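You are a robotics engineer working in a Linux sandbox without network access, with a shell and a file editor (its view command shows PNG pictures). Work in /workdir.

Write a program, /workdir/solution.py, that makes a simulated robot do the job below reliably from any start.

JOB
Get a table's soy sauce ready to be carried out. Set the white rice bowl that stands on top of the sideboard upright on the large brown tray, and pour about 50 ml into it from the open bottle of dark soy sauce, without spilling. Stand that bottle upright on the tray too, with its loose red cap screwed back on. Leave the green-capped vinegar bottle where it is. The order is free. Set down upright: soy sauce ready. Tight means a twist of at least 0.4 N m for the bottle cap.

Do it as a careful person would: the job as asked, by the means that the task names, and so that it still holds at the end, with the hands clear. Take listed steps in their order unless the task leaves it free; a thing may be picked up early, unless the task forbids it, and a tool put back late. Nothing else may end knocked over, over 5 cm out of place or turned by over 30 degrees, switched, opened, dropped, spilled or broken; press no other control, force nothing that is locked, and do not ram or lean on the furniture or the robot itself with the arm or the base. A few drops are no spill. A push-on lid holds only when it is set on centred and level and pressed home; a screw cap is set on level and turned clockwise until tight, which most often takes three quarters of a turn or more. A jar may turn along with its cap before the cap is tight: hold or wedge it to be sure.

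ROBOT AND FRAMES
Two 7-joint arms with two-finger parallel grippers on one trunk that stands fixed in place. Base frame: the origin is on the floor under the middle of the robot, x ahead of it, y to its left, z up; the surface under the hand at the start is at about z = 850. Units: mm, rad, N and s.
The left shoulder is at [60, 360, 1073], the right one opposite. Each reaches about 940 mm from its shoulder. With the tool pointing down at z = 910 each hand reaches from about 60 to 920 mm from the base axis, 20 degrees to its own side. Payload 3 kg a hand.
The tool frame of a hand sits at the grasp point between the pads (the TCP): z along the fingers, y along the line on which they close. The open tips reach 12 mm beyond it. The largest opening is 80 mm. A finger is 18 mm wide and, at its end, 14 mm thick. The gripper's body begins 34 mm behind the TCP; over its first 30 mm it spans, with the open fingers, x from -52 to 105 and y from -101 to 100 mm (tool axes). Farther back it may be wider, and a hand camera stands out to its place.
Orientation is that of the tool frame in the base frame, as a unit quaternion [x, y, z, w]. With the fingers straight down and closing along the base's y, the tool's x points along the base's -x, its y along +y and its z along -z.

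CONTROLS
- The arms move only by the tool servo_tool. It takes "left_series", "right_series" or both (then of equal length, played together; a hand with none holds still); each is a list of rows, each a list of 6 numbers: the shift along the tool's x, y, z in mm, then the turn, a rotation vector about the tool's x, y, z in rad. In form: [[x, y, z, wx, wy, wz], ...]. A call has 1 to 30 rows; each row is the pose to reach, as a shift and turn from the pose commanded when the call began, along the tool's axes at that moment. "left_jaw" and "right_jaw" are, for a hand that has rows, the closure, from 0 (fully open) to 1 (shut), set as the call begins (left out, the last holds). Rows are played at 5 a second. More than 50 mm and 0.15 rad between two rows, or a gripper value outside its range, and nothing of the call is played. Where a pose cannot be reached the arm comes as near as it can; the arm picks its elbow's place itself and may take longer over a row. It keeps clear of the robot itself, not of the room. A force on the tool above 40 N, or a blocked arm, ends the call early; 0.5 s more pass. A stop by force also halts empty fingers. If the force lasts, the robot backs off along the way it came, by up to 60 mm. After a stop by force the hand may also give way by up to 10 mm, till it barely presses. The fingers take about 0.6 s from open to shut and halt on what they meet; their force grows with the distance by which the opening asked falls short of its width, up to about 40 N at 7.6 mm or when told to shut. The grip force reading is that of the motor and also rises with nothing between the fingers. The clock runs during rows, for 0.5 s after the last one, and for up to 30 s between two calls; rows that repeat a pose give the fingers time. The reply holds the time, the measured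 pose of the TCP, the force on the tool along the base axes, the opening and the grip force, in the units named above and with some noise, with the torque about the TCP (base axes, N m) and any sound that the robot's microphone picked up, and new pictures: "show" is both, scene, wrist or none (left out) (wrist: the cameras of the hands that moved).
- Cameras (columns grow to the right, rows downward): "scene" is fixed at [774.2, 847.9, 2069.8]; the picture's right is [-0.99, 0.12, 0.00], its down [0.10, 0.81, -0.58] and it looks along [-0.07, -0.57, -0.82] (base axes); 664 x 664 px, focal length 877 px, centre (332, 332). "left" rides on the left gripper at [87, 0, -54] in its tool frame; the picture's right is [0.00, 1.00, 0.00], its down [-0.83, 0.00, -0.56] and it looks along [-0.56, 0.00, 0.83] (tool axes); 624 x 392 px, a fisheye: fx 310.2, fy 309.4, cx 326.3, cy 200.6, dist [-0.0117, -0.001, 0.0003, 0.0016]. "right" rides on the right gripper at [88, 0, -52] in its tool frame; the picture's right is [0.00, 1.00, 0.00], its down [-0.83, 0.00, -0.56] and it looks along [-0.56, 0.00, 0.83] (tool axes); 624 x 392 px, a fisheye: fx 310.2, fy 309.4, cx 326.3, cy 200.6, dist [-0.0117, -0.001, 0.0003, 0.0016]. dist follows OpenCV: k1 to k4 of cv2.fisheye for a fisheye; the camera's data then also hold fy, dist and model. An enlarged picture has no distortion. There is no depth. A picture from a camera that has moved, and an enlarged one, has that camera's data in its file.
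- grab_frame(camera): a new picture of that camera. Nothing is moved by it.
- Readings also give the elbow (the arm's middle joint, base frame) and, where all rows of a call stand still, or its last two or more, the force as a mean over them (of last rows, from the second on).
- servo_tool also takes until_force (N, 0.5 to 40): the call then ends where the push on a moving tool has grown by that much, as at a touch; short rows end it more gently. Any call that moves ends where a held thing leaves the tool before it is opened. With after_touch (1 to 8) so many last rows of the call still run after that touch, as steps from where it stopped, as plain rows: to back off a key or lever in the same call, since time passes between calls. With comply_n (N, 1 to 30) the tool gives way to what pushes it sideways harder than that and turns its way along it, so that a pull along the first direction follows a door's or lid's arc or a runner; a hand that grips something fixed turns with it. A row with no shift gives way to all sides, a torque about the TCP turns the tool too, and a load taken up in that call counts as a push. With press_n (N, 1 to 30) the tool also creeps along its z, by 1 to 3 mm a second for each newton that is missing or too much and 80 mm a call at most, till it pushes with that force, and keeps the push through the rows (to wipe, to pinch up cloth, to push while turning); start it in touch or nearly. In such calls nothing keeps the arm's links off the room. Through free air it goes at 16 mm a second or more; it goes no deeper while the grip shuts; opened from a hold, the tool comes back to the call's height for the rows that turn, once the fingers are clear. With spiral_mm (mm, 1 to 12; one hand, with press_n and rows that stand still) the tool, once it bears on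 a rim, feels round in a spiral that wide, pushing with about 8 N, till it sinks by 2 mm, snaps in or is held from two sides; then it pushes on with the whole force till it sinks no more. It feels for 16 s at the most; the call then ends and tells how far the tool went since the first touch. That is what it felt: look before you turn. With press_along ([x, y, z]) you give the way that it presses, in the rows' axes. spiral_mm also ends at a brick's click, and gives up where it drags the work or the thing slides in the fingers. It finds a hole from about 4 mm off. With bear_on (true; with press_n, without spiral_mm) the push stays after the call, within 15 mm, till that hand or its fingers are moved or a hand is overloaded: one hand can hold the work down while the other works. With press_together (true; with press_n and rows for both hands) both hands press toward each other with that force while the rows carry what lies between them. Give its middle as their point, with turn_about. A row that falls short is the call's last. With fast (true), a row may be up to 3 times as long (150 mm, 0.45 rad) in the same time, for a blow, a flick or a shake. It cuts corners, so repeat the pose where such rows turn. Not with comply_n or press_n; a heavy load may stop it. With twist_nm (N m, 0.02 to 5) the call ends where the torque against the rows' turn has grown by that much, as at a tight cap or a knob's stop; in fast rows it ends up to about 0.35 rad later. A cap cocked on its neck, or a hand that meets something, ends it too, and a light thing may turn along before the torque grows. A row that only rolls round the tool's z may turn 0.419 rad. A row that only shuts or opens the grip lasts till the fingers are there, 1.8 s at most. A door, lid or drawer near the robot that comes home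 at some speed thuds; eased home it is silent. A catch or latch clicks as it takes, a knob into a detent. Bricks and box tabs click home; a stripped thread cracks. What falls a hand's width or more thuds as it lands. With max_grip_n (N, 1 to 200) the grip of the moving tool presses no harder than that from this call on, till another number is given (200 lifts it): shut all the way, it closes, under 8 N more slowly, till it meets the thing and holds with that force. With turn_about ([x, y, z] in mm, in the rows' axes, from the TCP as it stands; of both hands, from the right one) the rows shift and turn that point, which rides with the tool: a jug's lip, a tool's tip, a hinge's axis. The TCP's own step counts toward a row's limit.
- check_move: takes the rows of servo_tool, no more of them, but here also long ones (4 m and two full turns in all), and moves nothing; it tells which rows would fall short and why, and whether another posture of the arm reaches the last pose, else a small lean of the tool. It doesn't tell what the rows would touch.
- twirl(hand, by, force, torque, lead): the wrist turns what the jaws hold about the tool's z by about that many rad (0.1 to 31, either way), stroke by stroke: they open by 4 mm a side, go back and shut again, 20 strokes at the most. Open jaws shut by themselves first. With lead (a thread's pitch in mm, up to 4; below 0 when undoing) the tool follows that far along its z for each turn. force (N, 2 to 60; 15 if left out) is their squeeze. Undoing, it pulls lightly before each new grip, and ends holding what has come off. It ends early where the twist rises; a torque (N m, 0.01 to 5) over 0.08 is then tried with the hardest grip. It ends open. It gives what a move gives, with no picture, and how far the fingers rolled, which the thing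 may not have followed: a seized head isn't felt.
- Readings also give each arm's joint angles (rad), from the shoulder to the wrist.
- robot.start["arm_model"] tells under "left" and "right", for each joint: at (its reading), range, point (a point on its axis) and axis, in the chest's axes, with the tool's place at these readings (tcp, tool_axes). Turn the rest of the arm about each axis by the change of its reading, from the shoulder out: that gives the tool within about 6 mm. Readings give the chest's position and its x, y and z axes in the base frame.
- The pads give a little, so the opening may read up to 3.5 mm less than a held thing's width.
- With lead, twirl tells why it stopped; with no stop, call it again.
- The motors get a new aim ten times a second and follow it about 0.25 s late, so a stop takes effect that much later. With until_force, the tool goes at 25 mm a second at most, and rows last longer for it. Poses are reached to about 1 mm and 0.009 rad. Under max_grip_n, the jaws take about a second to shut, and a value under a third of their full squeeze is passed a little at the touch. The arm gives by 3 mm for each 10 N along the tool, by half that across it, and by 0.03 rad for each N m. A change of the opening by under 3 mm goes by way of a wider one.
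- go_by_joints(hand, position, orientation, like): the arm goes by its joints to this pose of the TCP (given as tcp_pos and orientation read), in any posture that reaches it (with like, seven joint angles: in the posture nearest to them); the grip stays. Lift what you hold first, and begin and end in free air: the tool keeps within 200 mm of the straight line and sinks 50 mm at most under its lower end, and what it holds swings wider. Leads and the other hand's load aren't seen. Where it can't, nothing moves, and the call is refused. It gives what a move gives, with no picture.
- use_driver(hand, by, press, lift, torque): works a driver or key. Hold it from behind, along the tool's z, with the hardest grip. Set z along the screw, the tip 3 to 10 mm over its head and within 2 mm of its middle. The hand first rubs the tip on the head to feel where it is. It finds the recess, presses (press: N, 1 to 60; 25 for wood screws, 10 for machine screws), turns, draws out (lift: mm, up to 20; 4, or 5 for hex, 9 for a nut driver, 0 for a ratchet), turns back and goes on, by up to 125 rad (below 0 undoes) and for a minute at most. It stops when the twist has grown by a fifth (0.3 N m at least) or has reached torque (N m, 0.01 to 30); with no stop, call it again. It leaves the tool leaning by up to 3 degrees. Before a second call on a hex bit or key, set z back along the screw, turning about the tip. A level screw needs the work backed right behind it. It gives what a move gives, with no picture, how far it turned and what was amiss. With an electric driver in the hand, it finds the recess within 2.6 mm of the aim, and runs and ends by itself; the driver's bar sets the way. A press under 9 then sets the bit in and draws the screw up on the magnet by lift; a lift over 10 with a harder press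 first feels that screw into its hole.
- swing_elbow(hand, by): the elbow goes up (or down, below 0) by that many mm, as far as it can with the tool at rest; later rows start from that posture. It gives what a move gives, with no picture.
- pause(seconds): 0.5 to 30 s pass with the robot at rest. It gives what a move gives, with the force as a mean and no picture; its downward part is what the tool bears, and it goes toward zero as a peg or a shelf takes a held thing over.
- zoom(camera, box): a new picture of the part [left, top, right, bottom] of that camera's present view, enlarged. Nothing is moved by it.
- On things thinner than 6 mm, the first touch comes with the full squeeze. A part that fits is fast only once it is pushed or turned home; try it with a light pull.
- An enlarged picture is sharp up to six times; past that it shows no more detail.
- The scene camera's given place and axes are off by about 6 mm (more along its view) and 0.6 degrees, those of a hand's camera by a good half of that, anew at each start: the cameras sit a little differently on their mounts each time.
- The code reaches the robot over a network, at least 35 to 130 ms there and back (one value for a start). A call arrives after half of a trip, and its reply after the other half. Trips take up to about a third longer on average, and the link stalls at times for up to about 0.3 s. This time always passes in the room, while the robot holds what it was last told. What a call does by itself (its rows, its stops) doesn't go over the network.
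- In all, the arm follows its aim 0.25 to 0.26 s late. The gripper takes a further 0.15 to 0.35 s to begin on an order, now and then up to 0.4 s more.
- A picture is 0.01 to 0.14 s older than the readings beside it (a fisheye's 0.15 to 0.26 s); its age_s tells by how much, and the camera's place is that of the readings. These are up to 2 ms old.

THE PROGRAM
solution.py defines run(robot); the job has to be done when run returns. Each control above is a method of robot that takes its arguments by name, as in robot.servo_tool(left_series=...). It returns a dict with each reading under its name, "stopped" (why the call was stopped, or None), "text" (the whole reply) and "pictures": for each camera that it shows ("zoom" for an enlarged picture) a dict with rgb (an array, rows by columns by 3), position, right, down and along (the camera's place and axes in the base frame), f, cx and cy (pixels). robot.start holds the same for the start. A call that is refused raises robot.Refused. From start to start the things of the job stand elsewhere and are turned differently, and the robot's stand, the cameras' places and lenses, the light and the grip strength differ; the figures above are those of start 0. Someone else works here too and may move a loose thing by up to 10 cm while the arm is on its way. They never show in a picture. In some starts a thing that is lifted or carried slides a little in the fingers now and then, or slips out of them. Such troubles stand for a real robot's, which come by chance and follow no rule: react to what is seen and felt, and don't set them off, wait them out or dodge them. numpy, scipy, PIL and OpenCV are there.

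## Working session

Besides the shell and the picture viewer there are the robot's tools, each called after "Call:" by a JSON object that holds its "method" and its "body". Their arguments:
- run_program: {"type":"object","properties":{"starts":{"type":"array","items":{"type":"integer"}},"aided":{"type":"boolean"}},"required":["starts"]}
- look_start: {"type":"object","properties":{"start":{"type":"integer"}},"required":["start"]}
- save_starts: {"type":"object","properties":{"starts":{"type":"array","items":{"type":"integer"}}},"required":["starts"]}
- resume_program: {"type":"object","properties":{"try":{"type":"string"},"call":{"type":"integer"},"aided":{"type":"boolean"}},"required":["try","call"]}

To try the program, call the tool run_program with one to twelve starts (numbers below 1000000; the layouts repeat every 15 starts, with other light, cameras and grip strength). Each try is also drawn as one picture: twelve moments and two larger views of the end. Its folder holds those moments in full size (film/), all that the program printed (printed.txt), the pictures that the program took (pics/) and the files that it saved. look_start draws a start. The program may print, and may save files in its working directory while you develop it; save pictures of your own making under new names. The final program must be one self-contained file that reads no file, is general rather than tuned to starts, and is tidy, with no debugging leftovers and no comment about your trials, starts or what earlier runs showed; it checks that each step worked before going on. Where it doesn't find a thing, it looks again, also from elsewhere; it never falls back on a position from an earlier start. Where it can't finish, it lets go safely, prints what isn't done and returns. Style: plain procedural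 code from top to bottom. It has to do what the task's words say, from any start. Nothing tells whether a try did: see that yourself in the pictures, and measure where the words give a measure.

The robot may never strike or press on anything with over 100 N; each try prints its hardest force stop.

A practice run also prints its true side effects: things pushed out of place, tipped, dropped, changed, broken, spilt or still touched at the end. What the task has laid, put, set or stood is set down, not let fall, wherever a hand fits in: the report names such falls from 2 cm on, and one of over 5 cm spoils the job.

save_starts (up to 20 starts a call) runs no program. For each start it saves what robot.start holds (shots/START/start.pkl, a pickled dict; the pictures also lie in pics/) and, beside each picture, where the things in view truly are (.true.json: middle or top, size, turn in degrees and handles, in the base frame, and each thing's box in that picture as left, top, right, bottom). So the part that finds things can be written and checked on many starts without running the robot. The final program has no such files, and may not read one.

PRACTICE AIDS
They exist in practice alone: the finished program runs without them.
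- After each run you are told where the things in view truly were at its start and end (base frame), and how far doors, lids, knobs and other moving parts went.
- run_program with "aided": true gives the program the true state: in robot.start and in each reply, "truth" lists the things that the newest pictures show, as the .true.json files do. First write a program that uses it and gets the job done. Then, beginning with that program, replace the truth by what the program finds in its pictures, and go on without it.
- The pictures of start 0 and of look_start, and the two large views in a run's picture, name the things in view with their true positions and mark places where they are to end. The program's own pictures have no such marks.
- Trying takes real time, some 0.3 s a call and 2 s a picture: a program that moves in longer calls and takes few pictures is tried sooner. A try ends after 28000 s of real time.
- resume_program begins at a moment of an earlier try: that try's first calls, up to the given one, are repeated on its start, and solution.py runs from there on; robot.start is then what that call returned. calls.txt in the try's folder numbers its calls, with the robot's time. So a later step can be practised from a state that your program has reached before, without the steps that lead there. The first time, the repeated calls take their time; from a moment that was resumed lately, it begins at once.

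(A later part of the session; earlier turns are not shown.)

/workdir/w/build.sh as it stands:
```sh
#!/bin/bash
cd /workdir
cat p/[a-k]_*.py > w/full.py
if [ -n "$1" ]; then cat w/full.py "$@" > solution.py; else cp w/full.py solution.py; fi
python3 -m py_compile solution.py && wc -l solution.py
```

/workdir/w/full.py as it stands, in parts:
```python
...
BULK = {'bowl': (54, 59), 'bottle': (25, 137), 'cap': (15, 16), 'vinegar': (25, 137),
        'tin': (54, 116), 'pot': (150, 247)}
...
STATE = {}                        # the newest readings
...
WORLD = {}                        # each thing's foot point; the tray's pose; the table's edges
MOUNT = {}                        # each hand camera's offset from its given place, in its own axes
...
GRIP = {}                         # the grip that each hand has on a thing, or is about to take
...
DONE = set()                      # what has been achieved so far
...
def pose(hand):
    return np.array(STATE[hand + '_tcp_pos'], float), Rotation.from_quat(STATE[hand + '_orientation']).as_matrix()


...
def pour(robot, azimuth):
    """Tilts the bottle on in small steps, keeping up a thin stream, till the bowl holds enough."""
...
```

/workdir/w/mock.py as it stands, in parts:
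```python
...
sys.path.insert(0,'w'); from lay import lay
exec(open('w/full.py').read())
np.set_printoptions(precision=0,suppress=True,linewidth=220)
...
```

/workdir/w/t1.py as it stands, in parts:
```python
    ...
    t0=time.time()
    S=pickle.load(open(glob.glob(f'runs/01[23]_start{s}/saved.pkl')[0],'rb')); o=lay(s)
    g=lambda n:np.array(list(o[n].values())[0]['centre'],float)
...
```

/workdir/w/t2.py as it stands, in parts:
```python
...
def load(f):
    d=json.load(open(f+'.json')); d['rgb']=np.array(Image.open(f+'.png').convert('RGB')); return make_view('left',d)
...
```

```bash
cd /workdir; cat > w/dev.py <<'E'


# ================= dev wrapper
import pickle, time, traceback
np.set_printoptions(precision=1, suppress=True, linewidth=200)
TRUTH = {}
SAVED = []
NAMES = {'rice bowl': 'bowl', 'soy sauce bottle': 'bottle', 'vinegar bottle': 'vinegar', 'tea tin': 'tin', 'canteen tray': 'tray'}
class Spy:
    def __init__(s, robot):
        s.r = robot; s.start = robot.start; s.Refused = robot.Refused; s.n = 0; s.note(robot.start)
    def note(s, reply):
        for t in reply.get('truth') or []:
            n = NAMES.get(t['name'])
            if t['name'] == 'bottle cap' and 'centre' in t:
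                v = TRUTH.get('vinegar')
                if not (v and np.linalg.norm(np.array(t['centre'][:2]) - v['centre'][:2]) < 15) and not (v is None and t['centre'][2] > 900): n = 'cap'
            if n and 'centre' in t: TRUTH[n] = t
    def __getattr__(s, name):
        f = getattr(s.r, name)
        def call(**k):
            reply = f(**k); s.n += 1; s.note(reply)
            if reply.get('stopped'): log('  stopped:', str(reply['stopped'])[:110])
            t = reply.get('text', '')
            for line in t.split('\n'):
                if 'sound' in line.lower() or 'microphone' in line.lower(): log('  heard:', line[:140])
            return reply
        return call
SPY = [None]
T0 = time.time()
def log(*a): print('[%d t%.0f r%.0f]' % (SPY[0].n if SPY[0] else 0, STATE.get('t', 0), time.time() - T0), *a, flush=True)
def terr(name, foot):
    t = TRUTH.get(name)
    return '' if not t else 'err %s tilt %s' % (np.array(foot[:2]) - t['centre'][:2], t.get('tilt'))
def wrap(name, after=None, before=None):
    f = globals()[name]
    def g(*a, **k):
        if before: before(*a, **k)
        r = f(*a, **k)
        if after: after(r, *a, **k)
        return r
    globals()[name] = g
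LASTFIT = [None]
wrap('fit_outline', lambda r, *a, **k: LASTFIT.__setitem__(0, r))
wrap('read_table', lambda r, v: log('table', r, 'edges', WORLD['edges'][1:], 'tray', WORLD['tray'][0], round(math.degrees(WORLD['tray'][1])), terr('tray', WORLD['tray'][0]), '|', '; '.join('%s %s %s' % (n, WORLD[n][:2], terr(n, WORLD[n])[:18]) for n in BULK if n in WORLD)))
wrap('locate', lambda r, robot, hand, name: log('locate', hand, name, r[0], 'share %.2f' % LASTFIT[0][1], terr(name, r[0])))
wrap('calibrate', lambda r, robot, hand, name, az: log('mount', hand, MOUNT[hand], WORLD[name], terr(name, WORLD[name])))
def _seat_before(robot, hand, view=None): LASTFIT.append(GRIP[hand]['foot'].copy())
def _seat(r, robot, hand, view=None):
    g = GRIP[hand]; p, R = pose(hand); old = LASTFIT.pop()
    if view is None or np.linalg.norm(g['foot'] - old) > 1: log('seat', hand, g['name'], r, 'share %.2f' % LASTFIT[0][1], 'shift', g['foot'] - old, 'foot', p + R @ g['foot'], terr(g['name'], p + R @ g['foot']), 'w', STATE[hand + '_width'])
wrap('check_seat', _seat, _seat_before)
wrap('take', lambda r, robot, hand, g: log('took', hand, g['name'], 'w', STATE[hand + '_width'], 'F', STATE[hand + '_contact_force']),
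     lambda robot, hand, g: log('take', hand, g['name'], 'az %d' % math.degrees(g['azimuth'])))
wrap('tray_moved', lambda r, *a: log('tray_moved', r))
wrap('feel_down', lambda r, robot, hand, *a: log('felt', r, 'foot', pose(hand)[0] + pose(hand)[1] @ GRIP[hand]['foot'], 'F', STATE[hand + '_contact_force']))
def _bowl(r, robot, view, az):
    p, R = pose('left'); tilt = math.degrees(math.acos((R @ GRIP['left']['axes'])[2, 2]))
    log('pour tilt %.1f vol %.1f share %.2f' % (tilt, r, LASTFIT[0][1]), LASTFIT[0][0], 'F', STATE.get('left_mean force'))
    v = dict(view); v['rgb'] = v['rgb'].astype(np.uint8)
    SAVED.append(dict(view=v, bowl=LASTFIT[0][0], az=az, tilt=tilt, vol=r, t=STATE['t'], pose=(p, R), grip=dict(GRIP['left']), n=SPY[0].n))
wrap('read_bowl', _bowl)
wrap('twist', lambda r: log('twist %.2f' % r, 'L', STATE['left_moment'], 'F', STATE['right_contact_force']))
for _n in ('bring_bowl', 'pour_sauce', 'close_bottle', 'bring_bottle', 'screw_cap'):
    wrap(_n, None, lambda robot, _n=_n: log('==', _n))
_run = run
def run(robot):
    SPY[0] = Spy(robot)
    try:
        _run(SPY[0])
    except Exception:
        print(traceback.format_exc()[-1500:])
    log('end', DONE)
    pickle.dump(SAVED, open('saved.pkl', 'wb'))
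E
w/build.sh w/dev.py; ls runs | tail -30; sed -n 1,40p runs/006_start2/printed.txt | cut -c1-250
```

```text
1304 solution.py
002_start2
003_start8
004_start2
005_start2
006_start2
007_start2
008_start17
008_start2
009_start2
012_start0
012_start1
012_start2
012_start3
012_start4
012_start5
012_start6
012_start7
013_start10
013_start11
013_start12
013_start13
013_start14
013_start8
013_start9
    {'name': 'rice bowl', 'centre': [545.0, -153.0, 879.0], 'size': [107.0, 107.0, 59.0], 'yaw': -95.0, 'tilt': 0, 'foot_top_z': [850.0, 909.0]}
    {'name': 'rice bowl', 'centre': [545.0, -153.0, 879.0], 'size': [107.0, 107.0, 59.0], 'yaw': -95.0, 'tilt': 0, 'foot_top_z': [850.0, 909.0]}
down t 10.6 None [544.1, -102.2, 898.9] F [0.7, -0.5, 0.2] None M [0.02, 0.01, 0.0] w 39.9 0.1 q [0.419, 0.543, 0.349, 1.85, -0.059, 0.651, 0.749] []
shut t 12.1 None [544.6, -103.6, 900.6] F [0.9, -2.0, 2.6] [0.41, -1.32, 1.86] M [-0.21, 0.0, 0.05] w 3.7 31.1 q [0.417, 0.541, 0.353, 1.85, -0.054, 0.644, 0.745] []
up t 14.1 None [545.2, -103.3, 1066.9] F [0.4, -0.3, -2.1] None M [0.08, -0.01, 0.01] w 3.6 30.9 q [0.393, 0.335, 0.386, 1.693, 0.016, 1.016, 0.749] []
weigh t 17.7 None [545.2, -103.4, 1067.3] F [0.0, -0.8, -1.3] [0.08, -0.16, -1.49] M [0.02, -0.01, -0.04] w 3.6 31.2 q [0.393, 0.335, 0.386, 1.693, 0.016, 1.016, 0.749] []
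over t 23.1 None [692.4, 470.1, 1070.7] F [0.2, 0.1, -1.3] None M [0.06, 0.0, -0.04] w 3.6 31.3 q [-0.223, 0.312, -0.002, 1.648, 0.201, 1.232, -0.298] []
    {'name': 'rice bowl', 'centre': [692.0, 422.0, 1049.0], 'size': [107.0, 107.0, 59.0], 'yaw': -98.0, 'tilt': 2, 'foot_top_z': [1018.0, 1081.0]}
low t 25.2 None [689.8, 470.5, 908.9] F [1.1, 0.1, -1.2] None M [0.06, -0.03, -0.01] w 3.6 30.9 q [-0.222, 0.485, 0.01, 1.82, 0.239, 0.892, -0.372] []
touch t 27.3 stopped in row 7 (left hand): the force on the tool changed by as much as was asked; the commanded pose now lies on the row's line, as far along as the tool got [690.1, 470.0, 905.4] F [-0.4, 0.5, 0.4] None M [-0.03, 0.02, -0.01] w 3.7 3
open t 28.5 None [690.1, 470.0, 905.4] F [-0.5, -0.1, -0.5] [0.23, 0.0, -0.11] M [0.0, -0.01, 0.0] w 39.9 0.0 q [-0.223, 0.49, 0.01, 1.82, 0.241, 0.887, -0.375] []
    {'name': 'rice bowl', 'centre': [689.0, 423.0, 883.0], 'size': [107.0, 107.0, 59.0], 'yaw': -98.0, 'tilt': 0, 'foot_top_z': [854.0, 913.0]}
[ 0.19293941 -0.14702144  0.21190615  2.57201523  2.236752    0.85668896
  0.57680163]
pre t 35.5 None [515.4, 81.9, 1046.1] F [-0.2, -0.1, -0.1] None M [-0.02, -0.03, -0.01] w 79.5 0.0 q [0.19, -0.15, 0.216, 2.573, 2.241, 0.852, 0.581] []
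pre2 t 37.4 None [517.0, 83.0, 915.6] F [0.2, 0.7, 0.2] None M [-0.05, -0.01, 0.04] w 79.5 0.0 q [0.164, 0.211, 0.19, 2.545, 2.349, 1.051, 0.244] []
in t 40.8 None [550.4, 22.1, 915.4] F [0.6, 0.8, 0.7] None M [0.0, -0.01, 0.01] w 79.5 0.0 q [0.232, 0.326, 0.236, 2.354, 2.423, 0.942, 0.25] []
shut t 42.6 None [550.5, 22.2, 915.7] F [-0.6, -0.7, -0.7] [-0.21, 0.04, 0.15] M [-0.03, 0.0, -0.03] w 48.2 31.2 q [0.232, 0.326, 0.236, 2.354, 2.423, 0.942, 0.251] []
up t 44.6 None [551.2, 21.5, 1016.4] F [0.0, -0.4, -2.7] None M [-0.04, 0.02, 0.03] w 48.2 31.2 q [0.234, 0.082, 0.265, 2.377, 2.363, 0.798, 0.452] []
    {'name': 'soy sauce bottle', 'centre': [552.0, 19.0, 1018.0], 'size': [50.0, 50.0, 133.0], 'yaw': -44.0, 'tilt': 0, 'foot_top_z': [951.0, 1084.0]}
weigh t 65.2 None [551.9, 21.3, 1016.9] F [0.0, -0.2, -2.0] [0.01, -0.05, -2.36] M [0.02, -0.01, 0.03] w 48.2 30.7 q [0.234, 0.082, 0.265, 2.375, 2.36, 0.796, 0.456] []
carry t 71.5 None [689.2, 442.0, 994.9] F [0.8, -0.4, -2.2] None M [0.04, -0.01, -0.02] w 48.2 31.2 q [-0.353, 0.714, -0.131, 1.496, 1.189, 1.836, 0.819] []
[ 492.26196253  257.87793816 1086.77625658]
[0.63710399 0.20356197 0.14512532 1.91706503 1.4915457  0.36424656
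 1.39673768]
watch t 75.2 None [569.4, 130.4, 1120.6] F [-0.7, -0.3, 0.0] None M [-0.01, 0.02, -0.03] w 80.0 0.0 q [0.667, 0.202, 0.115, 1.918, 1.48, 0.367, 1.405] []
tilt t 81.5 None [689.7, 495.2, 939.7] F [0.8, 0.7, -2.4] None M [-0.05, 0.04, 0.0] w 48.2 31.1 q [0.229, 0.492, -0.511, 1.803, 0.377, 0.949, 1.105] []
76 89.6 [0.01, -0.05, -2.37] []
    {'name': 'rice bowl', 'centre': [689.0, 424.0, 883.0], 'size': [107.0, 107.0, 59.0], 'yaw': -98.0, 'tilt': 0, 'foot_top_z': [854.0, 913.0]}
    {'name': 'soy sauce bottle', 'centre': [690.0, 495.0, 937.0], 'size': [50.0, 50.0, 133.0], 'yaw': -40.0, 'tilt': 76, 'foot_top_z': [891.0, 984.0]}
78 97.8 [0.04, 0.09, -2.39] []
    {'name': 'rice bowl', 'centre': [689.0, 424.0, 883.0], 'size': [107.0, 107.0, 59.0], 'yaw': -98.0, 'tilt': 0, 'foot_top_z': [854.0, 913.0]}
    {'name': 'soy sauce bottle', 'centre': [690.0, 496.0, 938.0], 'size': [50.0, 50.0, 133.0], 'yaw': -36.0, 'tilt': 78, 'foot_top_z': [894.0, 983.0]}
80 106.0 [-0.06, -0.01, -2.36] []
    {'name': 'rice bowl', 'centre': [689.0, 424.0, 883.0], 'size': [107.0, 107.0, 59.0], 'yaw': -98.0, 'tilt': 0, 'foot_top_z': [854.0, 913.0]}
    {'name': 'soy sauce bottle', 'centre': [690.0, 495.0, 941.0], 'size': [50.0, 50.0, 133.0], 'yaw': -32.0, 'tilt': 80, 'foot_top_z': [899.0, 983.0]}
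82 114.2 [0.05, -0.07, -2.37] []
    {'name': 'rice bowl', 'centre': [689.0, 424.0, 883.0], 'size': [107.0, 107.0, 59.0], 'yaw': -98.0, 'tilt': 0, 'foot_top_z': [854.0, 913.0]}
    {'name': 'soy sauce bottle', 'centre': [690.0, 495.0, 942.0], 'size': [50.0, 50.0, 133.0], 'yaw': -25.0, 'tilt': 82, 'foot_top_z': [902.0, 981.0]}
84 122.4 [-0.1, -0.08, -2.3] []
```

Call:
{"method": "run_program", "body": {"starts": [7,10], "aided": true}}

```text
start 7: the program ran to its end; ended at 347 s after 232 calls; force stops 0; side effects: none; picture: runs/014_start7/film.png
truly, at the start (base frame, mm): rice bowl middle [546.0, -191.0, 879.0], turned 140.0 degrees; tray top [692.0, 358.0, 854.0], turned 112.0 degrees; soy sauce bottle middle [702.0, -36.0, 916.0], turned 141.0 degrees; bottle cap middle [750.0, -249.0, 978.0], turned 90.0 degrees; vinegar bottle middle [750.0, -249.0, 916.0], turned 90.0 degrees; bottle cap middle [670.0, -129.0, 858.0], turned 90.0 degrees; cooking pot lid middle [721.0, -520.0, 1065.0], turned -90.0 degrees; electric cooking pot heat dial middle [591.0, -520.0, 902.0], turned to 210.0 degrees (shut 210.0, open 0.0); lid middle [828.0, -130.0, 957.0], turned -95.0 degrees; electric cooking pot middle [721.0, -520.0, 945.0], turned -90.0 degrees; tea tin middle [828.0, -130.0, 906.0], turned -95.0 degrees; canteen tray middle [692.0, 358.0, 861.0], turned 112.0 degrees
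truly, at the end (base frame, mm): rice bowl middle [666.0, 383.0, 883.0], turned 136.0 degrees; tray top [692.0, 358.0, 854.0], turned 112.0 degrees; soy sauce bottle middle [687.0, 225.0, 920.0], turned 177.0 degrees; cooking pot lid middle [721.0, -520.0, 1065.0], turned -90.0 degrees; electric cooking pot heat dial middle [591.0, -520.0, 902.0], turned to 210.0 degrees (shut 210.0, open 0.0); bottle cap middle [687.0, 225.0, 983.0], turned -6.0 degrees; electric cooking pot middle [721.0, -520.0, 945.0], turned -90.0 degrees; bottle cap middle [750.0, -249.0, 978.0], turned 90.0 degrees
truly, parts that move: electric cooking pot heat dial turns from 210 (shut) to 0 (open) degrees: 210 at the start, 210 to 210 on the way, 210 at the end; top left sideboard drawer slides from 0 (shut) to 388 (open) mm: 0 at the start, 0 to 0 on the way, 0 at the end
ilt 0
[144 t219 r746] seat right cap True share 0.73 shift [-0.6 -1.  -0.5] foot [ 528.9  -17.3 1012.4] err [-0.1  0.7] tilt 0 w 28.8
[148 t224 r762]   stopped: stopped in row 17 (right hand): the force on the tool changed by as much as was asked; the commanded pose now 
[148 t228 r762] felt True foot [528.4 -18.  973.5] F [-0.7, -0.3, 0.5]
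[148 t228 r762] == screw_cap
[171 t265 r844]   stopped: stopped in row 5 (right hand): the torque grew by the amount asked; the commanded pose is now the measured one
[178 t276 r862] twist 0.41 L [0.01, 0.0, -0.41] F [-0.3, -0.8, 0.0]
[179 t277 r864] twist 0.48 L [-0.04, 0.01, -0.5] F [-0.6, -0.8, 0.3]
[180 t278 r866] twist 0.52 L [0.04, 0.12, -0.53] F [-2.6, -1.3, 1.4]
[181 t279 r868] twist 0.57 L [-0.01, 0.02, -0.53] F [-1.3, -1.2, -1.3]
[182 t280 r870] twist 0.55 L [0.0, 0.04, -0.54] F [-1.3, -1.1, -0.5]
[183 t281 r872] twist 0.51 L [-0.05, -0.01, -0.47] F [0.1, -0.9, -0.9]
[184 t282 r874] twist 0.47 L [-0.14, -0.08, -0.51] F [0.2, -2.2, 0.3]
[185 t283 r876] twist 0.52 L [-0.04, 0.1, -0.49] F [-1.4, -2.4, -0.5]
[186 t284 r878] twist 0.44 L [-0.08, -0.01, -0.49] F [-0.4, -3.1, 0.0]
[187 t285 r880] twist 0.48 L [-0.15, 0.01, -0.51] F [-1.5, -2.7, 0.2]
[188 t286 r882] twist 0.53 L [-0.11, -0.02, -0.49] F [-0.4, -2.8, -0.1]
[189 t287 r885] twist 0.62 L [-0.13, 0.1, -0.61] F [-0.7, -3.8, -0.1]
[198 t304 r908] == bring_bottle
[198 t304 r908] take left bottle az 220
[203 t310 r920] locate left bottle [528.2 -16.6 847.6] share 0.86 err [0.2 2.4] tilt 0
[206 t312 r925] locate left bottle [528.3 -16.5 847.8] share 0.84 err [0.3 2.5] tilt 0
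[208 t316 r932] took left bottle w 28.6 F [-0.8, -0.5, 0.1]
[212 t322 r949] tray_moved False
[214 t322 r954] seat left bottle True share 0.87 shift [-0.3  2.   1.1] foot [686.5 232.6 897.1] err [-0.5  3.6] tilt 1 w 28.6
[216 t324 r964]   stopped: stopped in row 17 (left hand): the force on the tool changed by as much as was asked; the commanded pose now l
[216 t328 r964] felt True foot [685.5 228.7 853. ] F [-0.2, -0.1, -0.4]
[220 t331 r971] locate left bottle [687.4 227.5 851.8] share 0.88 err [0.4 2.5] tilt 0
[232 t347 r999] table [] edges (np.float64(448.0), np.float64(946.0)) tray [694. 356.] 113 err [ 2. -2.] tilt 0 | bowl [663. 382.] err [-3. -1.] tilt; bottle [686. 228.] err [-1.  3.] tilt; vinegar [ 748. -247.] err [-2.  2.] tilt; tin [ 819. -128.] err [-9.  2.] tilt; pot [ 723. -518.] 
Soy sauce ready.
[232 t347 r999] end {'cap on', 'left camera', 'poured', 'right camera', 'tight'}

start 10: the program ran to its end; ended at 340 s after 232 calls; force stops 0; side effects: none; picture: runs/014_start10/film.png
truly, at the start (base frame, mm): rice bowl middle [507.0, -152.0, 879.0], turned -146.0 degrees; tray top [708.0, 389.0, 854.0], turned 104.0 degrees; soy sauce bottle middle [490.0, 28.0, 916.0], turned -119.0 degrees; bottle cap middle [750.0, -201.0, 978.0], turned 90.0 degrees; canteen tray middle [708.0, 389.0, 861.0], turned 104.0 degrees; vinegar bottle middle [750.0, -201.0, 916.0], turned 90.0 degrees; bottle cap middle [670.0, -81.0, 858.0], turned 90.0 degrees; cooking pot lid middle [721.0, -470.0, 1065.0], turned -90.0 degrees; electric cooking pot heat dial middle [591.0, -470.0, 902.0], turned to 210.0 degrees (shut 210.0, open 0.0); lid middle [828.0, -80.0, 957.0], turned -95.0 degrees; electric cooking pot middle [721.0, -470.0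, 945.0], turned -90.0 degrees
truly, at the end (base frame, mm): rice bowl middle [659.0, 396.0, 883.0], turned -146.0 degrees; tray top [708.0, 389.0, 854.0], turned 104.0 degrees; soy sauce bottle middle [671.0, 247.0, 920.0], turned -111.0 degrees; cooking pot lid middle [721.0, -470.0, 1065.0], turned -90.0 degrees; bottle cap middle [671.0, 247.0, 983.0], turned -67.0 degrees; electric cooking pot heat dial middle [591.0, -470.0, 902.0], turned to 210.0 degrees (shut 210.0, open 0.0); electric cooking pot middle [721.0, -470.0, 945.0], turned -90.0 degrees
truly, parts that move: electric cooking pot heat dial turns from 210 (shut) to 0 (open) degrees: 210 at the start, 210 to 210 on the way, 210 at the end; top left sideboard drawer slides from 0 (shut) to 388 (open) mm: 0 at the start, 0 to 0 on the way, 0 at the end; top right sideboard drawer slides from 0 (shut) to 388 (open) mm: 0 at the start, 0 to 0 on the way, 0 at the end
 locate right bottle [511.   15.9 849.6] share 1.00 err [-0.   0.9] tilt 0
[143 t216 r781] seat right cap True share 0.83 shift [-0.4 -0.7  0.5] foot [ 511.3   16.4 1011.6] err [-0.7  1.4] tilt 0 w 28.3
[147 t220 r795]   stopped: stopped in row 8 (right hand): the force on the tool changed by as much as was asked; the commanded pose now l
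[147 t222 r795] felt True foot [511.   15.6 982.8] F [-0.5, -0.5, 1.2]
[150 t223 r804] locate right bottle [510.9  15.8 849.4] share 0.98 err [-0.1  0.8] tilt 0
[152 t223 r808] seat right cap True share 0.79 shift [0.1 0.  0.6] foot [ 511.3   15.7 1011.8] err [-0.7  0.7] tilt 0 w 28.3
[156 t228 r828]   stopped: stopped in row 18 (right hand): the force on the tool changed by as much as was asked; the commanded pose now 
[156 t232 r828] felt True foot [511.   15.5 972.9] F [0.0, 0.4, 1.1]
[156 t232 r828] == screw_cap
[181 t270 r913]   stopped: stopped in row 5 (right hand): the torque grew by the amount asked; the commanded pose is now the measured one
[185 t278 r928] twist 0.39 L [-0.02, 0.0, -0.38] F [0.1, 0.1, 0.1]
[186 t280 r931] twist 0.44 L [-0.01, 0.03, -0.48] F [-0.3, -1.7, 0.7]
[187 t280 r933] twist 0.53 L [-0.05, -0.04, -0.53] F [0.0, 0.0, 0.5]
[188 t281 r936] twist 0.59 L [-0.02, -0.07, -0.55] F [-0.8, -0.8, -0.1]
[189 t282 r938] twist 0.65 L [-0.03, -0.07, -0.66] F [-0.3, -0.4, 1.0]
[198 t299 r967] == bring_bottle
[198 t299 r967] take left bottle az 220
[203 t305 r978] locate left bottle [511.5  17.7 847.7] share 0.84 err [0.5 2.7] tilt 0
[206 t306 r983] locate left bottle [511.7  17.4 848.1] share 0.86 err [0.7 2.4] tilt 0
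[208 t310 r988] took left bottle w 28.6 F [0.0, -0.7, 0.4]
[212 t316 r1000] tray_moved False
[214 t316 r1005] seat left bottle True share 0.91 shift [-0.5  0.3  2.4] foot [672.9 250.7 896. ] err [1.9 2.7] tilt 1 w 28.6
[216 t318 r1017]   stopped: stopped in row 18 (left hand): the force on the tool changed by as much as was asked; the commanded pose now l
[216 t322 r1017] felt True foot [671.2 249.8 852.1] F [0.6, 0.4, -1.6]
[220 t325 r1028] locate left bottle [671.6 249.4 851.8] share 0.82 err [0.6 2.4] tilt 0
[232 t340 r1064] table [] edges (np.float64(444.0), np.float64(936.0)) tray [702. 384.] 104 err [-6. -5.] tilt 0 | bowl [650. 394.] err [-9. -2.] tilt; bottle [667. 249.] err [-4.  2.] tilt; vinegar [ 744. -199.] err [-6.  2.] tilt; tin [812. -77.] err [-16.   3.] ti; pot [ 716. -467.] 
Soy sauce ready.
[232 t340 r1064] end {'right camera', 'poured', 'left camera', 'cap on', 'tight'}
```

```bash
cd /workdir; cut -c1-200 runs/014_start7/printed.txt | head -75
```

```text
[12 t15 r41] table [] edges (np.float64(446.0), np.float64(950.0)) tray [696. 360.] 113 err [4. 2.] tilt 0 | bowl [ 544. -191.] err [-2.  0.] tilt; bottle [699. -36.] err [-3.  0.] tilt; cap [ 669. -1
[12 t15 r41] == bring_bowl
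[12 t15 r43] take left bowl az 180
[17 t28 r66] locate left bowl [ 544.2 -185.1  857.8] share 1.00 err [-1.8  5.9] tilt 0
[19 t30 r72] locate left bowl [ 542.9 -185.3  858. ] share 0.83 err [-3.1  5.7] tilt 0
[21 t34 r80] took left bowl w 4.9 F [0.4, -1.9, 3.2]
[25 t44 r112] tray_moved False
[26 t44 r115] seat left bowl True share 0.84 shift [  9.3  18.5 -11.2] foot [647.8 420.3 906.7] err [-10.2  18.3] tilt 3 w 4.9
[28 t46 r124]   stopped: stopped in row 6 (left hand): the force on the tool changed by as much as was asked; the commanded pose now li
[28 t48 r124] felt True foot [656.3 400.  865.6] F [-0.1, 0.4, -1.2]
[31 t50 r132] locate left bowl [663.4 389.  861.4] share 0.84 err [-2.6  6. ] tilt 0
[31 t50 r132] == pour_sauce
[37 t58 r150] locate left bowl [667.8 386.  862. ] share 1.00 err [1.8 3. ] tilt 0
[40 t63 r164] locate left bowl [662.4 385.3 862.5] share 1.00 err [-3.6  2.3] tilt 0
[43 t67 r173] locate left bowl [664.9 386.8 862.4] share 1.00 err [-1.1  3.8] tilt 0
[43 t67 r173] mount left [-2.9 -3.5  7.7] [665.3 383.7 854. ] err [-0.7  0.7] tilt 0
[43 t67 r174] take left bottle az -102
[50 t75 r195] locate left bottle [700.6 -35.3 847.5] share 1.00 err [-1.4  0.7] tilt 0
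[54 t78 r205] locate left bottle [700.3 -36.9 849.5] share 0.96 err [-1.7 -0.9] tilt 0
[57 t84 r216] took left bottle w 49.7 F [-0.3, -0.3, 0.0]
[59 t85 r221] seat left bottle True share 0.95 shift [-0.2  2.4 -0.9] foot [697.9 -34.5 875.4] err [-2.1  0.5] tilt 1 w 49.7
[63 t97 r241] seat left bottle True share 0.93 shift [-0.5 -0.2  0.8] foot [665.  507.1 941.9] err [-2.  53.1] tilt 54 w 49.7
[63 t97 r242] pour tilt 53.9 vol 0.0 share 0.74 [665.4 383.6 853. ] F [0.29, -0.32, 0.03]
[64 t100 r248] pour tilt 66.2 vol 0.0 share 0.72 [665.3 383.5 853.1] F [0.17, 0.14, -2.69]
[65 t101 r254] pour tilt 67.9 vol 0.0 share 0.76 [665.2 383.3 852.8] F [0.01, 0.18, -2.31]
[66 t103 r290] pour tilt 69.6 vol 0.0 share 0.77 [665.1 383.2 853.2] F [0.26, -0.02, -2.16]
[67 t104 r300] pour tilt 72.3 vol 0.0 share 0.80 [664.9 383.3 852.9] F [-0.08, 0.09, -2.62]
[68 t106 r310] pour tilt 73.9 vol 0.0 share 0.75 [665.2 383.3 853.1] F [0.58, 0.17, -2.32]
[69 t107 r317] pour tilt 76.1 vol 0.0 share 0.73 [665.2 383.2 853.1] F [0.48, 0.11, -2.27]
[70 t109 r324] pour tilt 77.8 vol 0.0 share 0.72 [664.9 383.4 853. ] F [-0.16, 0.05, -2.23]
[71 t110 r333] pour tilt 80.3 vol 0.0 share 0.78 [665.1 383.6 852.9] F [0.18, 0.15, -2.52]
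[72 t112 r342] pour tilt 82.1 vol 0.0 share 0.73 [665.1 383.6 852.8] F [0.34, -0.06, -1.96]
[73 t113 r354] pour tilt 83.5 vol 0.0 share 0.75 [664.9 383.5 852.7] F [0.5, 0.05, -2.55]
[74 t115 r365] pour tilt 86.4 vol 5.1 share 0.72 [665.2 383.6 852.9] F [-0.3, -0.08, -2.26]
[75 t116 r373] pour tilt 85.9 vol 13.9 share 0.72 [665.1 384.  853. ] F [-0.3, -0.08, -2.26]
[76 t117 r381] pour tilt 85.8 vol 16.6 share 0.74 [665.2 383.6 852.8] F [-0.3, -0.08, -2.26]
[77 t118 r392] pour tilt 87.0 vol 19.0 share 0.72 [665.2 383.9 853.1] F [-0.19, -0.12, -1.94]
[78 t120 r403] pour tilt 87.5 vol 20.5 share 0.74 [665.2 383.6 852.6] F [-0.28, -0.02, -2.14]
[79 t121 r414] pour tilt 88.5 vol 24.6 share 0.73 [665.2 383.7 852.8] F [-0.14, 0.15, -2.25]
[80 t122 r425] pour tilt 88.5 vol 28.5 share 0.71 [665.1 383.4 852.7] F [-0.14, 0.15, -2.25]
[81 t123 r436] pour tilt 88.4 vol 29.3 share 0.72 [665.1 383.4 852.7] F [-0.14, 0.15, -2.25]
[82 t124 r453] pour tilt 89.3 vol 29.3 share 0.73 [665.  383.6 852.8] F [-0.15, 0.03, -2.2]
[83 t126 r475] pour tilt 89.8 vol 34.6 share 0.73 [665.2 383.6 852.6] F [-0.23, 0.06, -1.8]
[84 t127 r489] pour tilt 90.2 vol 35.5 share 0.70 [665.1 383.7 852.8] F [-0.23, 0.06, -1.8]
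[85 t128 r502] pour tilt 90.8 vol 40.3 share 0.73 [664.8 383.6 852.6] F [-0.23, -0.19, -1.78]
[86 t129 r514] pour tilt 90.8 vol 40.7 share 0.75 [665.2 383.8 852.7] F [-0.23, -0.19, -1.78]
[87 t131 r527] pour tilt 91.5 vol 40.7 share 0.76 [664.9 383.9 852.8] F [0.22, 0.14, -1.94]
[88 t132 r539] pour tilt 92.5 vol 46.2 share 0.77 [664.9 383.7 852.6] F [0.08, 0.16, -1.65]
[89 t136 r553] pour tilt 76.6 vol 56.8 share 0.73 [665.1 383.3 852.8] F [-0.08, 0.12, -1.7]
The bowl holds about 57 ml.
[93 t148 r581] seat left bottle True share 0.93 shift [ 0.5 -0.5 -1.7] foot [526.7 -18.4 944.1] err [-1.3 -0.4] tilt 1 w 49.5
[95 t150 r591]   stopped: stopped in row 16 (left hand): the force on the tool changed by as much as was asked; the commanded pose now l
[95 t154 r591] felt True foot [526.4 -19.7 850.9] F [-1.4, -0.7, -0.1]
[99 t157 r599] locate left bottle [528.  -20.  849.7] share 1.00 err [-1. -1.] tilt 0
[99 t157 r599] == close_bottle
[99 t157 r600] take left bottle az -65
[106 t164 r612] locate left bottle [527.6 -18.7 847.6] share 1.00 err [-1.4  0.3] tilt 0
[109 t167 r619] locate left bottle [528.3 -20.5 850. ] share 0.98 err [-0.7 -1.5] tilt 0
[113 t174 r627] took left bottle w 49.3 F [-0.5, 0.4, -0.4]
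[117 t180 r641] locate right bottle [529.  -17.7 846.9] share 1.00 err [1.  1.3] tilt 0
[120 t186 r654] locate right bottle [527.5 -18.9 846.9] share 1.00 err [-0.5  0.1] tilt 0
[123 t189 r665] locate right bottle [528.1 -18.  846.8] share 1.00 err [0.1 1. ] tilt 0
[123 t189 r665] mount right [-0.2  0.8 -3.2] [528.7 -18.9 850. ] err [0.7 0.1] tilt 0
[123 t189 r665] take right cap az 160
[129 t198 r684] locate right cap [ 670.3 -127.8  848.3] share 1.00 err [0.3 1.2] tilt 0
[132 t200 r693] locate right cap [ 670.5 -128.3  850.1] share 0.97 err [0.5 0.7] tilt 0
[136 t207 r705] took right cap w 28.8 F [-0.6, -1.2, -0.8]
[142 t219 r742] locate right bottle [528.7 -18.5 849.6] share 1.00 err [0.7 0.5] tilt 0
[144 t219 r746] seat right cap True share 0.73 shift [-0.6 -1.  -0.5] foot [ 528.9  -17.3 1012.4] err [-0.1  0.7] tilt 0 w 28.8
[148 t224 r762]   stopped: stopped in row 17 (right hand): the force on the tool changed by as much as was asked; the commanded pose now 
[148 t228 r762] felt True foot [528.4 -18.  973.5] F [-0.7, -0.3, 0.5]
[148 t228 r762] == screw_cap
[171 t265 r844]   stopped: stopped in row 5 (right hand): the torque grew by the amount asked; the commanded pose is now the measured one
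[178 t276 r862] twist 0.41 L [0.01, 0.0, -0.41] F [-0.3, -0.8, 0.0]
[179 t277 r864] twist 0.48 L [-0.04, 0.01, -0.5] F [-0.6, -0.8, 0.3]
```

View /workdir/runs/014_start7/film.png

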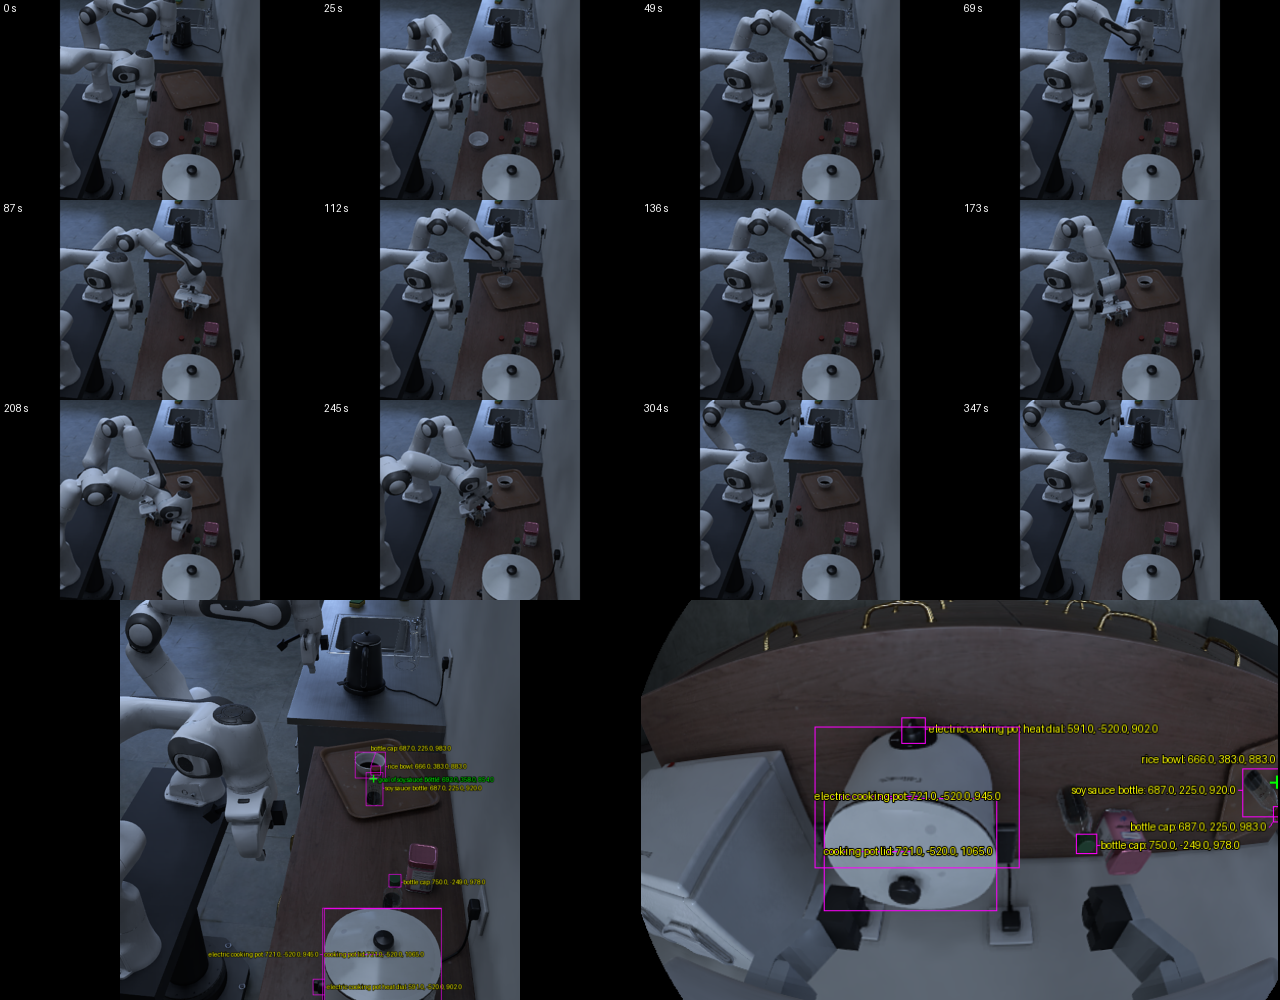

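```bash
cd /workdir; grep -E "pour tilt|seat|mount|felt" runs/014_start10/printed.txt | cut -c1-170; cat > w/t4.py <<'E'
import pickle,sys
exec(open('w/full.py').read())
S=pickle.load(open(sys.argv[1]+'/saved.pkl','rb'))
ims=[]
for s in S[int(sys.argv[2]):][::int(sys.argv[3])][:9]:
    im=np.clip(s['view']['rgb'].astype(float)*float(sys.argv[4]),0,255).astype(np.uint8).copy()
    cv2.putText(im,'%.1f %.1f'%(s['tilt'],s['vol']),(10,20),0,.6,(255,255,0),1); ims.append(im[:,60:590])
while len(ims)%3: ims.append(ims[0]*0)
cv2.imwrite('pics/pour.png',np.vstack([np.hstack(ims[i:i+3]) for i in range(0,len(ims),3)])[...,::-1])
E
python3 w/t4.py runs/014_start7 10 2 1.6
```

```text
[26 t43 r118] seat left bowl True share 0.52 shift [-1.8 -0.6  7. ] foot [ 664.2  400.8 1011.8] err [1.2 2.8] tilt 3 w 2.8
[28 t50 r137] felt True foot [660.5 399.5 850.5] F [0.0, 0.0, -0.4]
[43 t70 r184] mount left [ 1.9 -0.1  0.6] [657.2 396.3 854. ] err [-1.8  0.3] tilt 0
[58 t88 r226] seat left bottle True share 0.97 shift [-0.7  1.2 -1.3] foot [487.5  30.1 873.9] err [-1.5  2.1] tilt 0 w 48.7
[62 t99 r246] seat left bottle True share 0.97 shift [-0.3 -0.   1.2] foot [658.2 518.  941.4] err [-0.8 55. ] tilt 53 w 48.2
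[62 t99 r246] pour tilt 53.8 vol 0.0 share 0.72 [657.6 396.4 854.6] F [0.18, 0.03, 0.03]
[63 t102 r253] pour tilt 66.2 vol 0.0 share 0.73 [657.6 396.4 854.5] F [0.58, 0.04, -2.33]
[64 t103 r290] pour tilt 67.9 vol 0.0 share 0.78 [657.6 396.5 854.4] F [-0.19, 0.11, -2.54]
[65 t105 r295] pour tilt 70.1 vol 0.0 share 0.75 [657.2 396.7 854.3] F [-0.16, -0.11, -2.27]
[66 t106 r303] pour tilt 71.8 vol 0.0 share 0.75 [657.4 396.4 854.6] F [-0.09, 0.09, -2.37]
[67 t108 r312] pour tilt 74.3 vol 0.0 share 0.78 [657.4 396.4 854.6] F [0.12, 0.27, -2.14]
[68 t109 r320] pour tilt 75.7 vol 0.0 share 0.80 [657.5 396.5 854.5] F [0.12, -0.07, -2.44]
[69 t111 r328] pour tilt 78.0 vol 0.0 share 0.77 [657.1 396.4 854.3] F [0.04, 0.08, -2.44]
[70 t112 r337] pour tilt 79.9 vol 0.0 share 0.80 [657.5 396.5 854.6] F [0.17, 0.15, -2.13]
[71 t114 r348] pour tilt 82.2 vol 0.0 share 0.80 [657.4 396.6 854.5] F [-0.02, -0.4, -2.55]
[72 t115 r358] pour tilt 83.9 vol 0.0 share 0.75 [657.4 396.6 854.2] F [-0.07, -0.02, -2.3]
[73 t117 r369] pour tilt 86.0 vol 3.0 share 0.79 [657.3 396.4 854.4] F [0.23, 0.03, -1.92]
[74 t118 r379] pour tilt 86.8 vol 12.6 share 0.77 [657.2 396.6 854.4] F [0.16, -0.08, -2.47]
[75 t119 r388] pour tilt 86.8 vol 15.9 share 0.74 [657.3 396.4 854.6] F [0.16, -0.08, -2.47]
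[76 t120 r397] pour tilt 86.8 vol 16.2 share 0.79 [657.4 396.4 854.4] F [0.16, -0.08, -2.47]
[77 t121 r408] pour tilt 87.7 vol 20.1 share 0.74 [657.6 396.5 854.6] F [0.13, -0.17, -2.14]
[78 t122 r420] pour tilt 88.3 vol 24.6 share 0.77 [657.3 396.3 854.5] F [0.22, 0.27, -1.81]
[79 t124 r431] pour tilt 88.3 vol 24.6 share 0.74 [657.2 396.5 854.6] F [0.22, 0.27, -1.81]
[80 t125 r449] pour tilt 89.6 vol 28.9 share 0.78 [657.3 396.6 854.5] F [0.14, -0.03, -2.08]
[81 t126 r467] pour tilt 89.0 vol 28.9 share 0.81 [657.3 396.4 854.5] F [0.14, -0.03, -2.08]
[82 t127 r485] pour tilt 90.0 vol 33.8 share 0.80 [657.3 396.3 854.6] F [0.31, -0.08, -1.77]
[83 t128 r497] pour tilt 90.0 vol 34.2 share 0.78 [657.4 396.4 854.5] F [0.31, -0.08, -1.77]
[84 t130 r510] pour tilt 90.6 vol 34.6 share 0.80 [657.1 396.4 854.5] F [-0.14, 0.16, -2.0]
[85 t131 r524] pour tilt 91.8 vol 40.3 share 0.74 [657.3 396.1 854.6] F [-0.38, -0.07, -2.18]
[86 t132 r535] pour tilt 91.7 vol 44.8 share 0.78 [657.4 396.1 854.7] F [-0.38, -0.07, -2.18]
[87 t133 r545] pour tilt 91.4 vol 45.7 share 0.74 [657.4 396.4 854.3] F [-0.38, -0.07, -2.18]
[88 t134 r554] pour tilt 92.3 vol 45.7 share 0.76 [657.3 396.5 854.5] F [0.05, -0.16, -1.69]
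[89 t136 r566] pour tilt 93.2 vol 50.4 share 0.82 [657.3 396.1 854.6] F [0.06, 0.11, -1.77]
[90 t139 r580] pour tilt 77.3 vol 58.2 share 0.77 [657.2 396.3 854.4] F [-0.03, -0.11, -1.82]
[94 t152 r609] seat left bottle True share 0.97 shift [-2.  -0.7  2.5] foot [514.2   7.5 940. ] err [ 0.2 -2.5] tilt 3 w 47.9
[96 t158 r621] felt True foot [512.7  10.  850.3] F [0.3, -0.1, -0.3]
[123 t191 r700] mount right [ 2.3  1.1 -4.5] [511.3  15.8 850. ] err [0.3 0.8] tilt 0
[143 t216 r781] seat right cap True share 0.83 shift [-0.4 -0.7  0.5] foot [ 511.3   16.4 1011.6] err [-0.7  1.4] tilt 0 w 28.3
[147 t222 r795] felt True foot [511.   15.6 982.8] F [-0.5, -0.5, 1.2]
[152 t223 r808] seat right cap True share 0.79 shift [0.1 0.  0.6] foot [ 511.3   15.7 1011.8] err [-0.7  0.7] tilt 0 w 28.3
[156 t232 r828] felt True foot [511.   15.5 972.9] F [0.0, 0.4, 1.1]
[181 t270 r913]   stopped: stopped in row 5 (right hand): the torque grew by the amount asked; the commanded pose is now the measured one
[214 t316 r1005] seat left bottle True share 0.91 shift [-0.5  0.3  2.4] foot [672.9 250.7 896. ] err [1.9 2.7] tilt 1 w 28.6
[216 t322 r1017] felt True foot [671.2 249.8 852.1] F [0.6, 0.4, -1.6]
```

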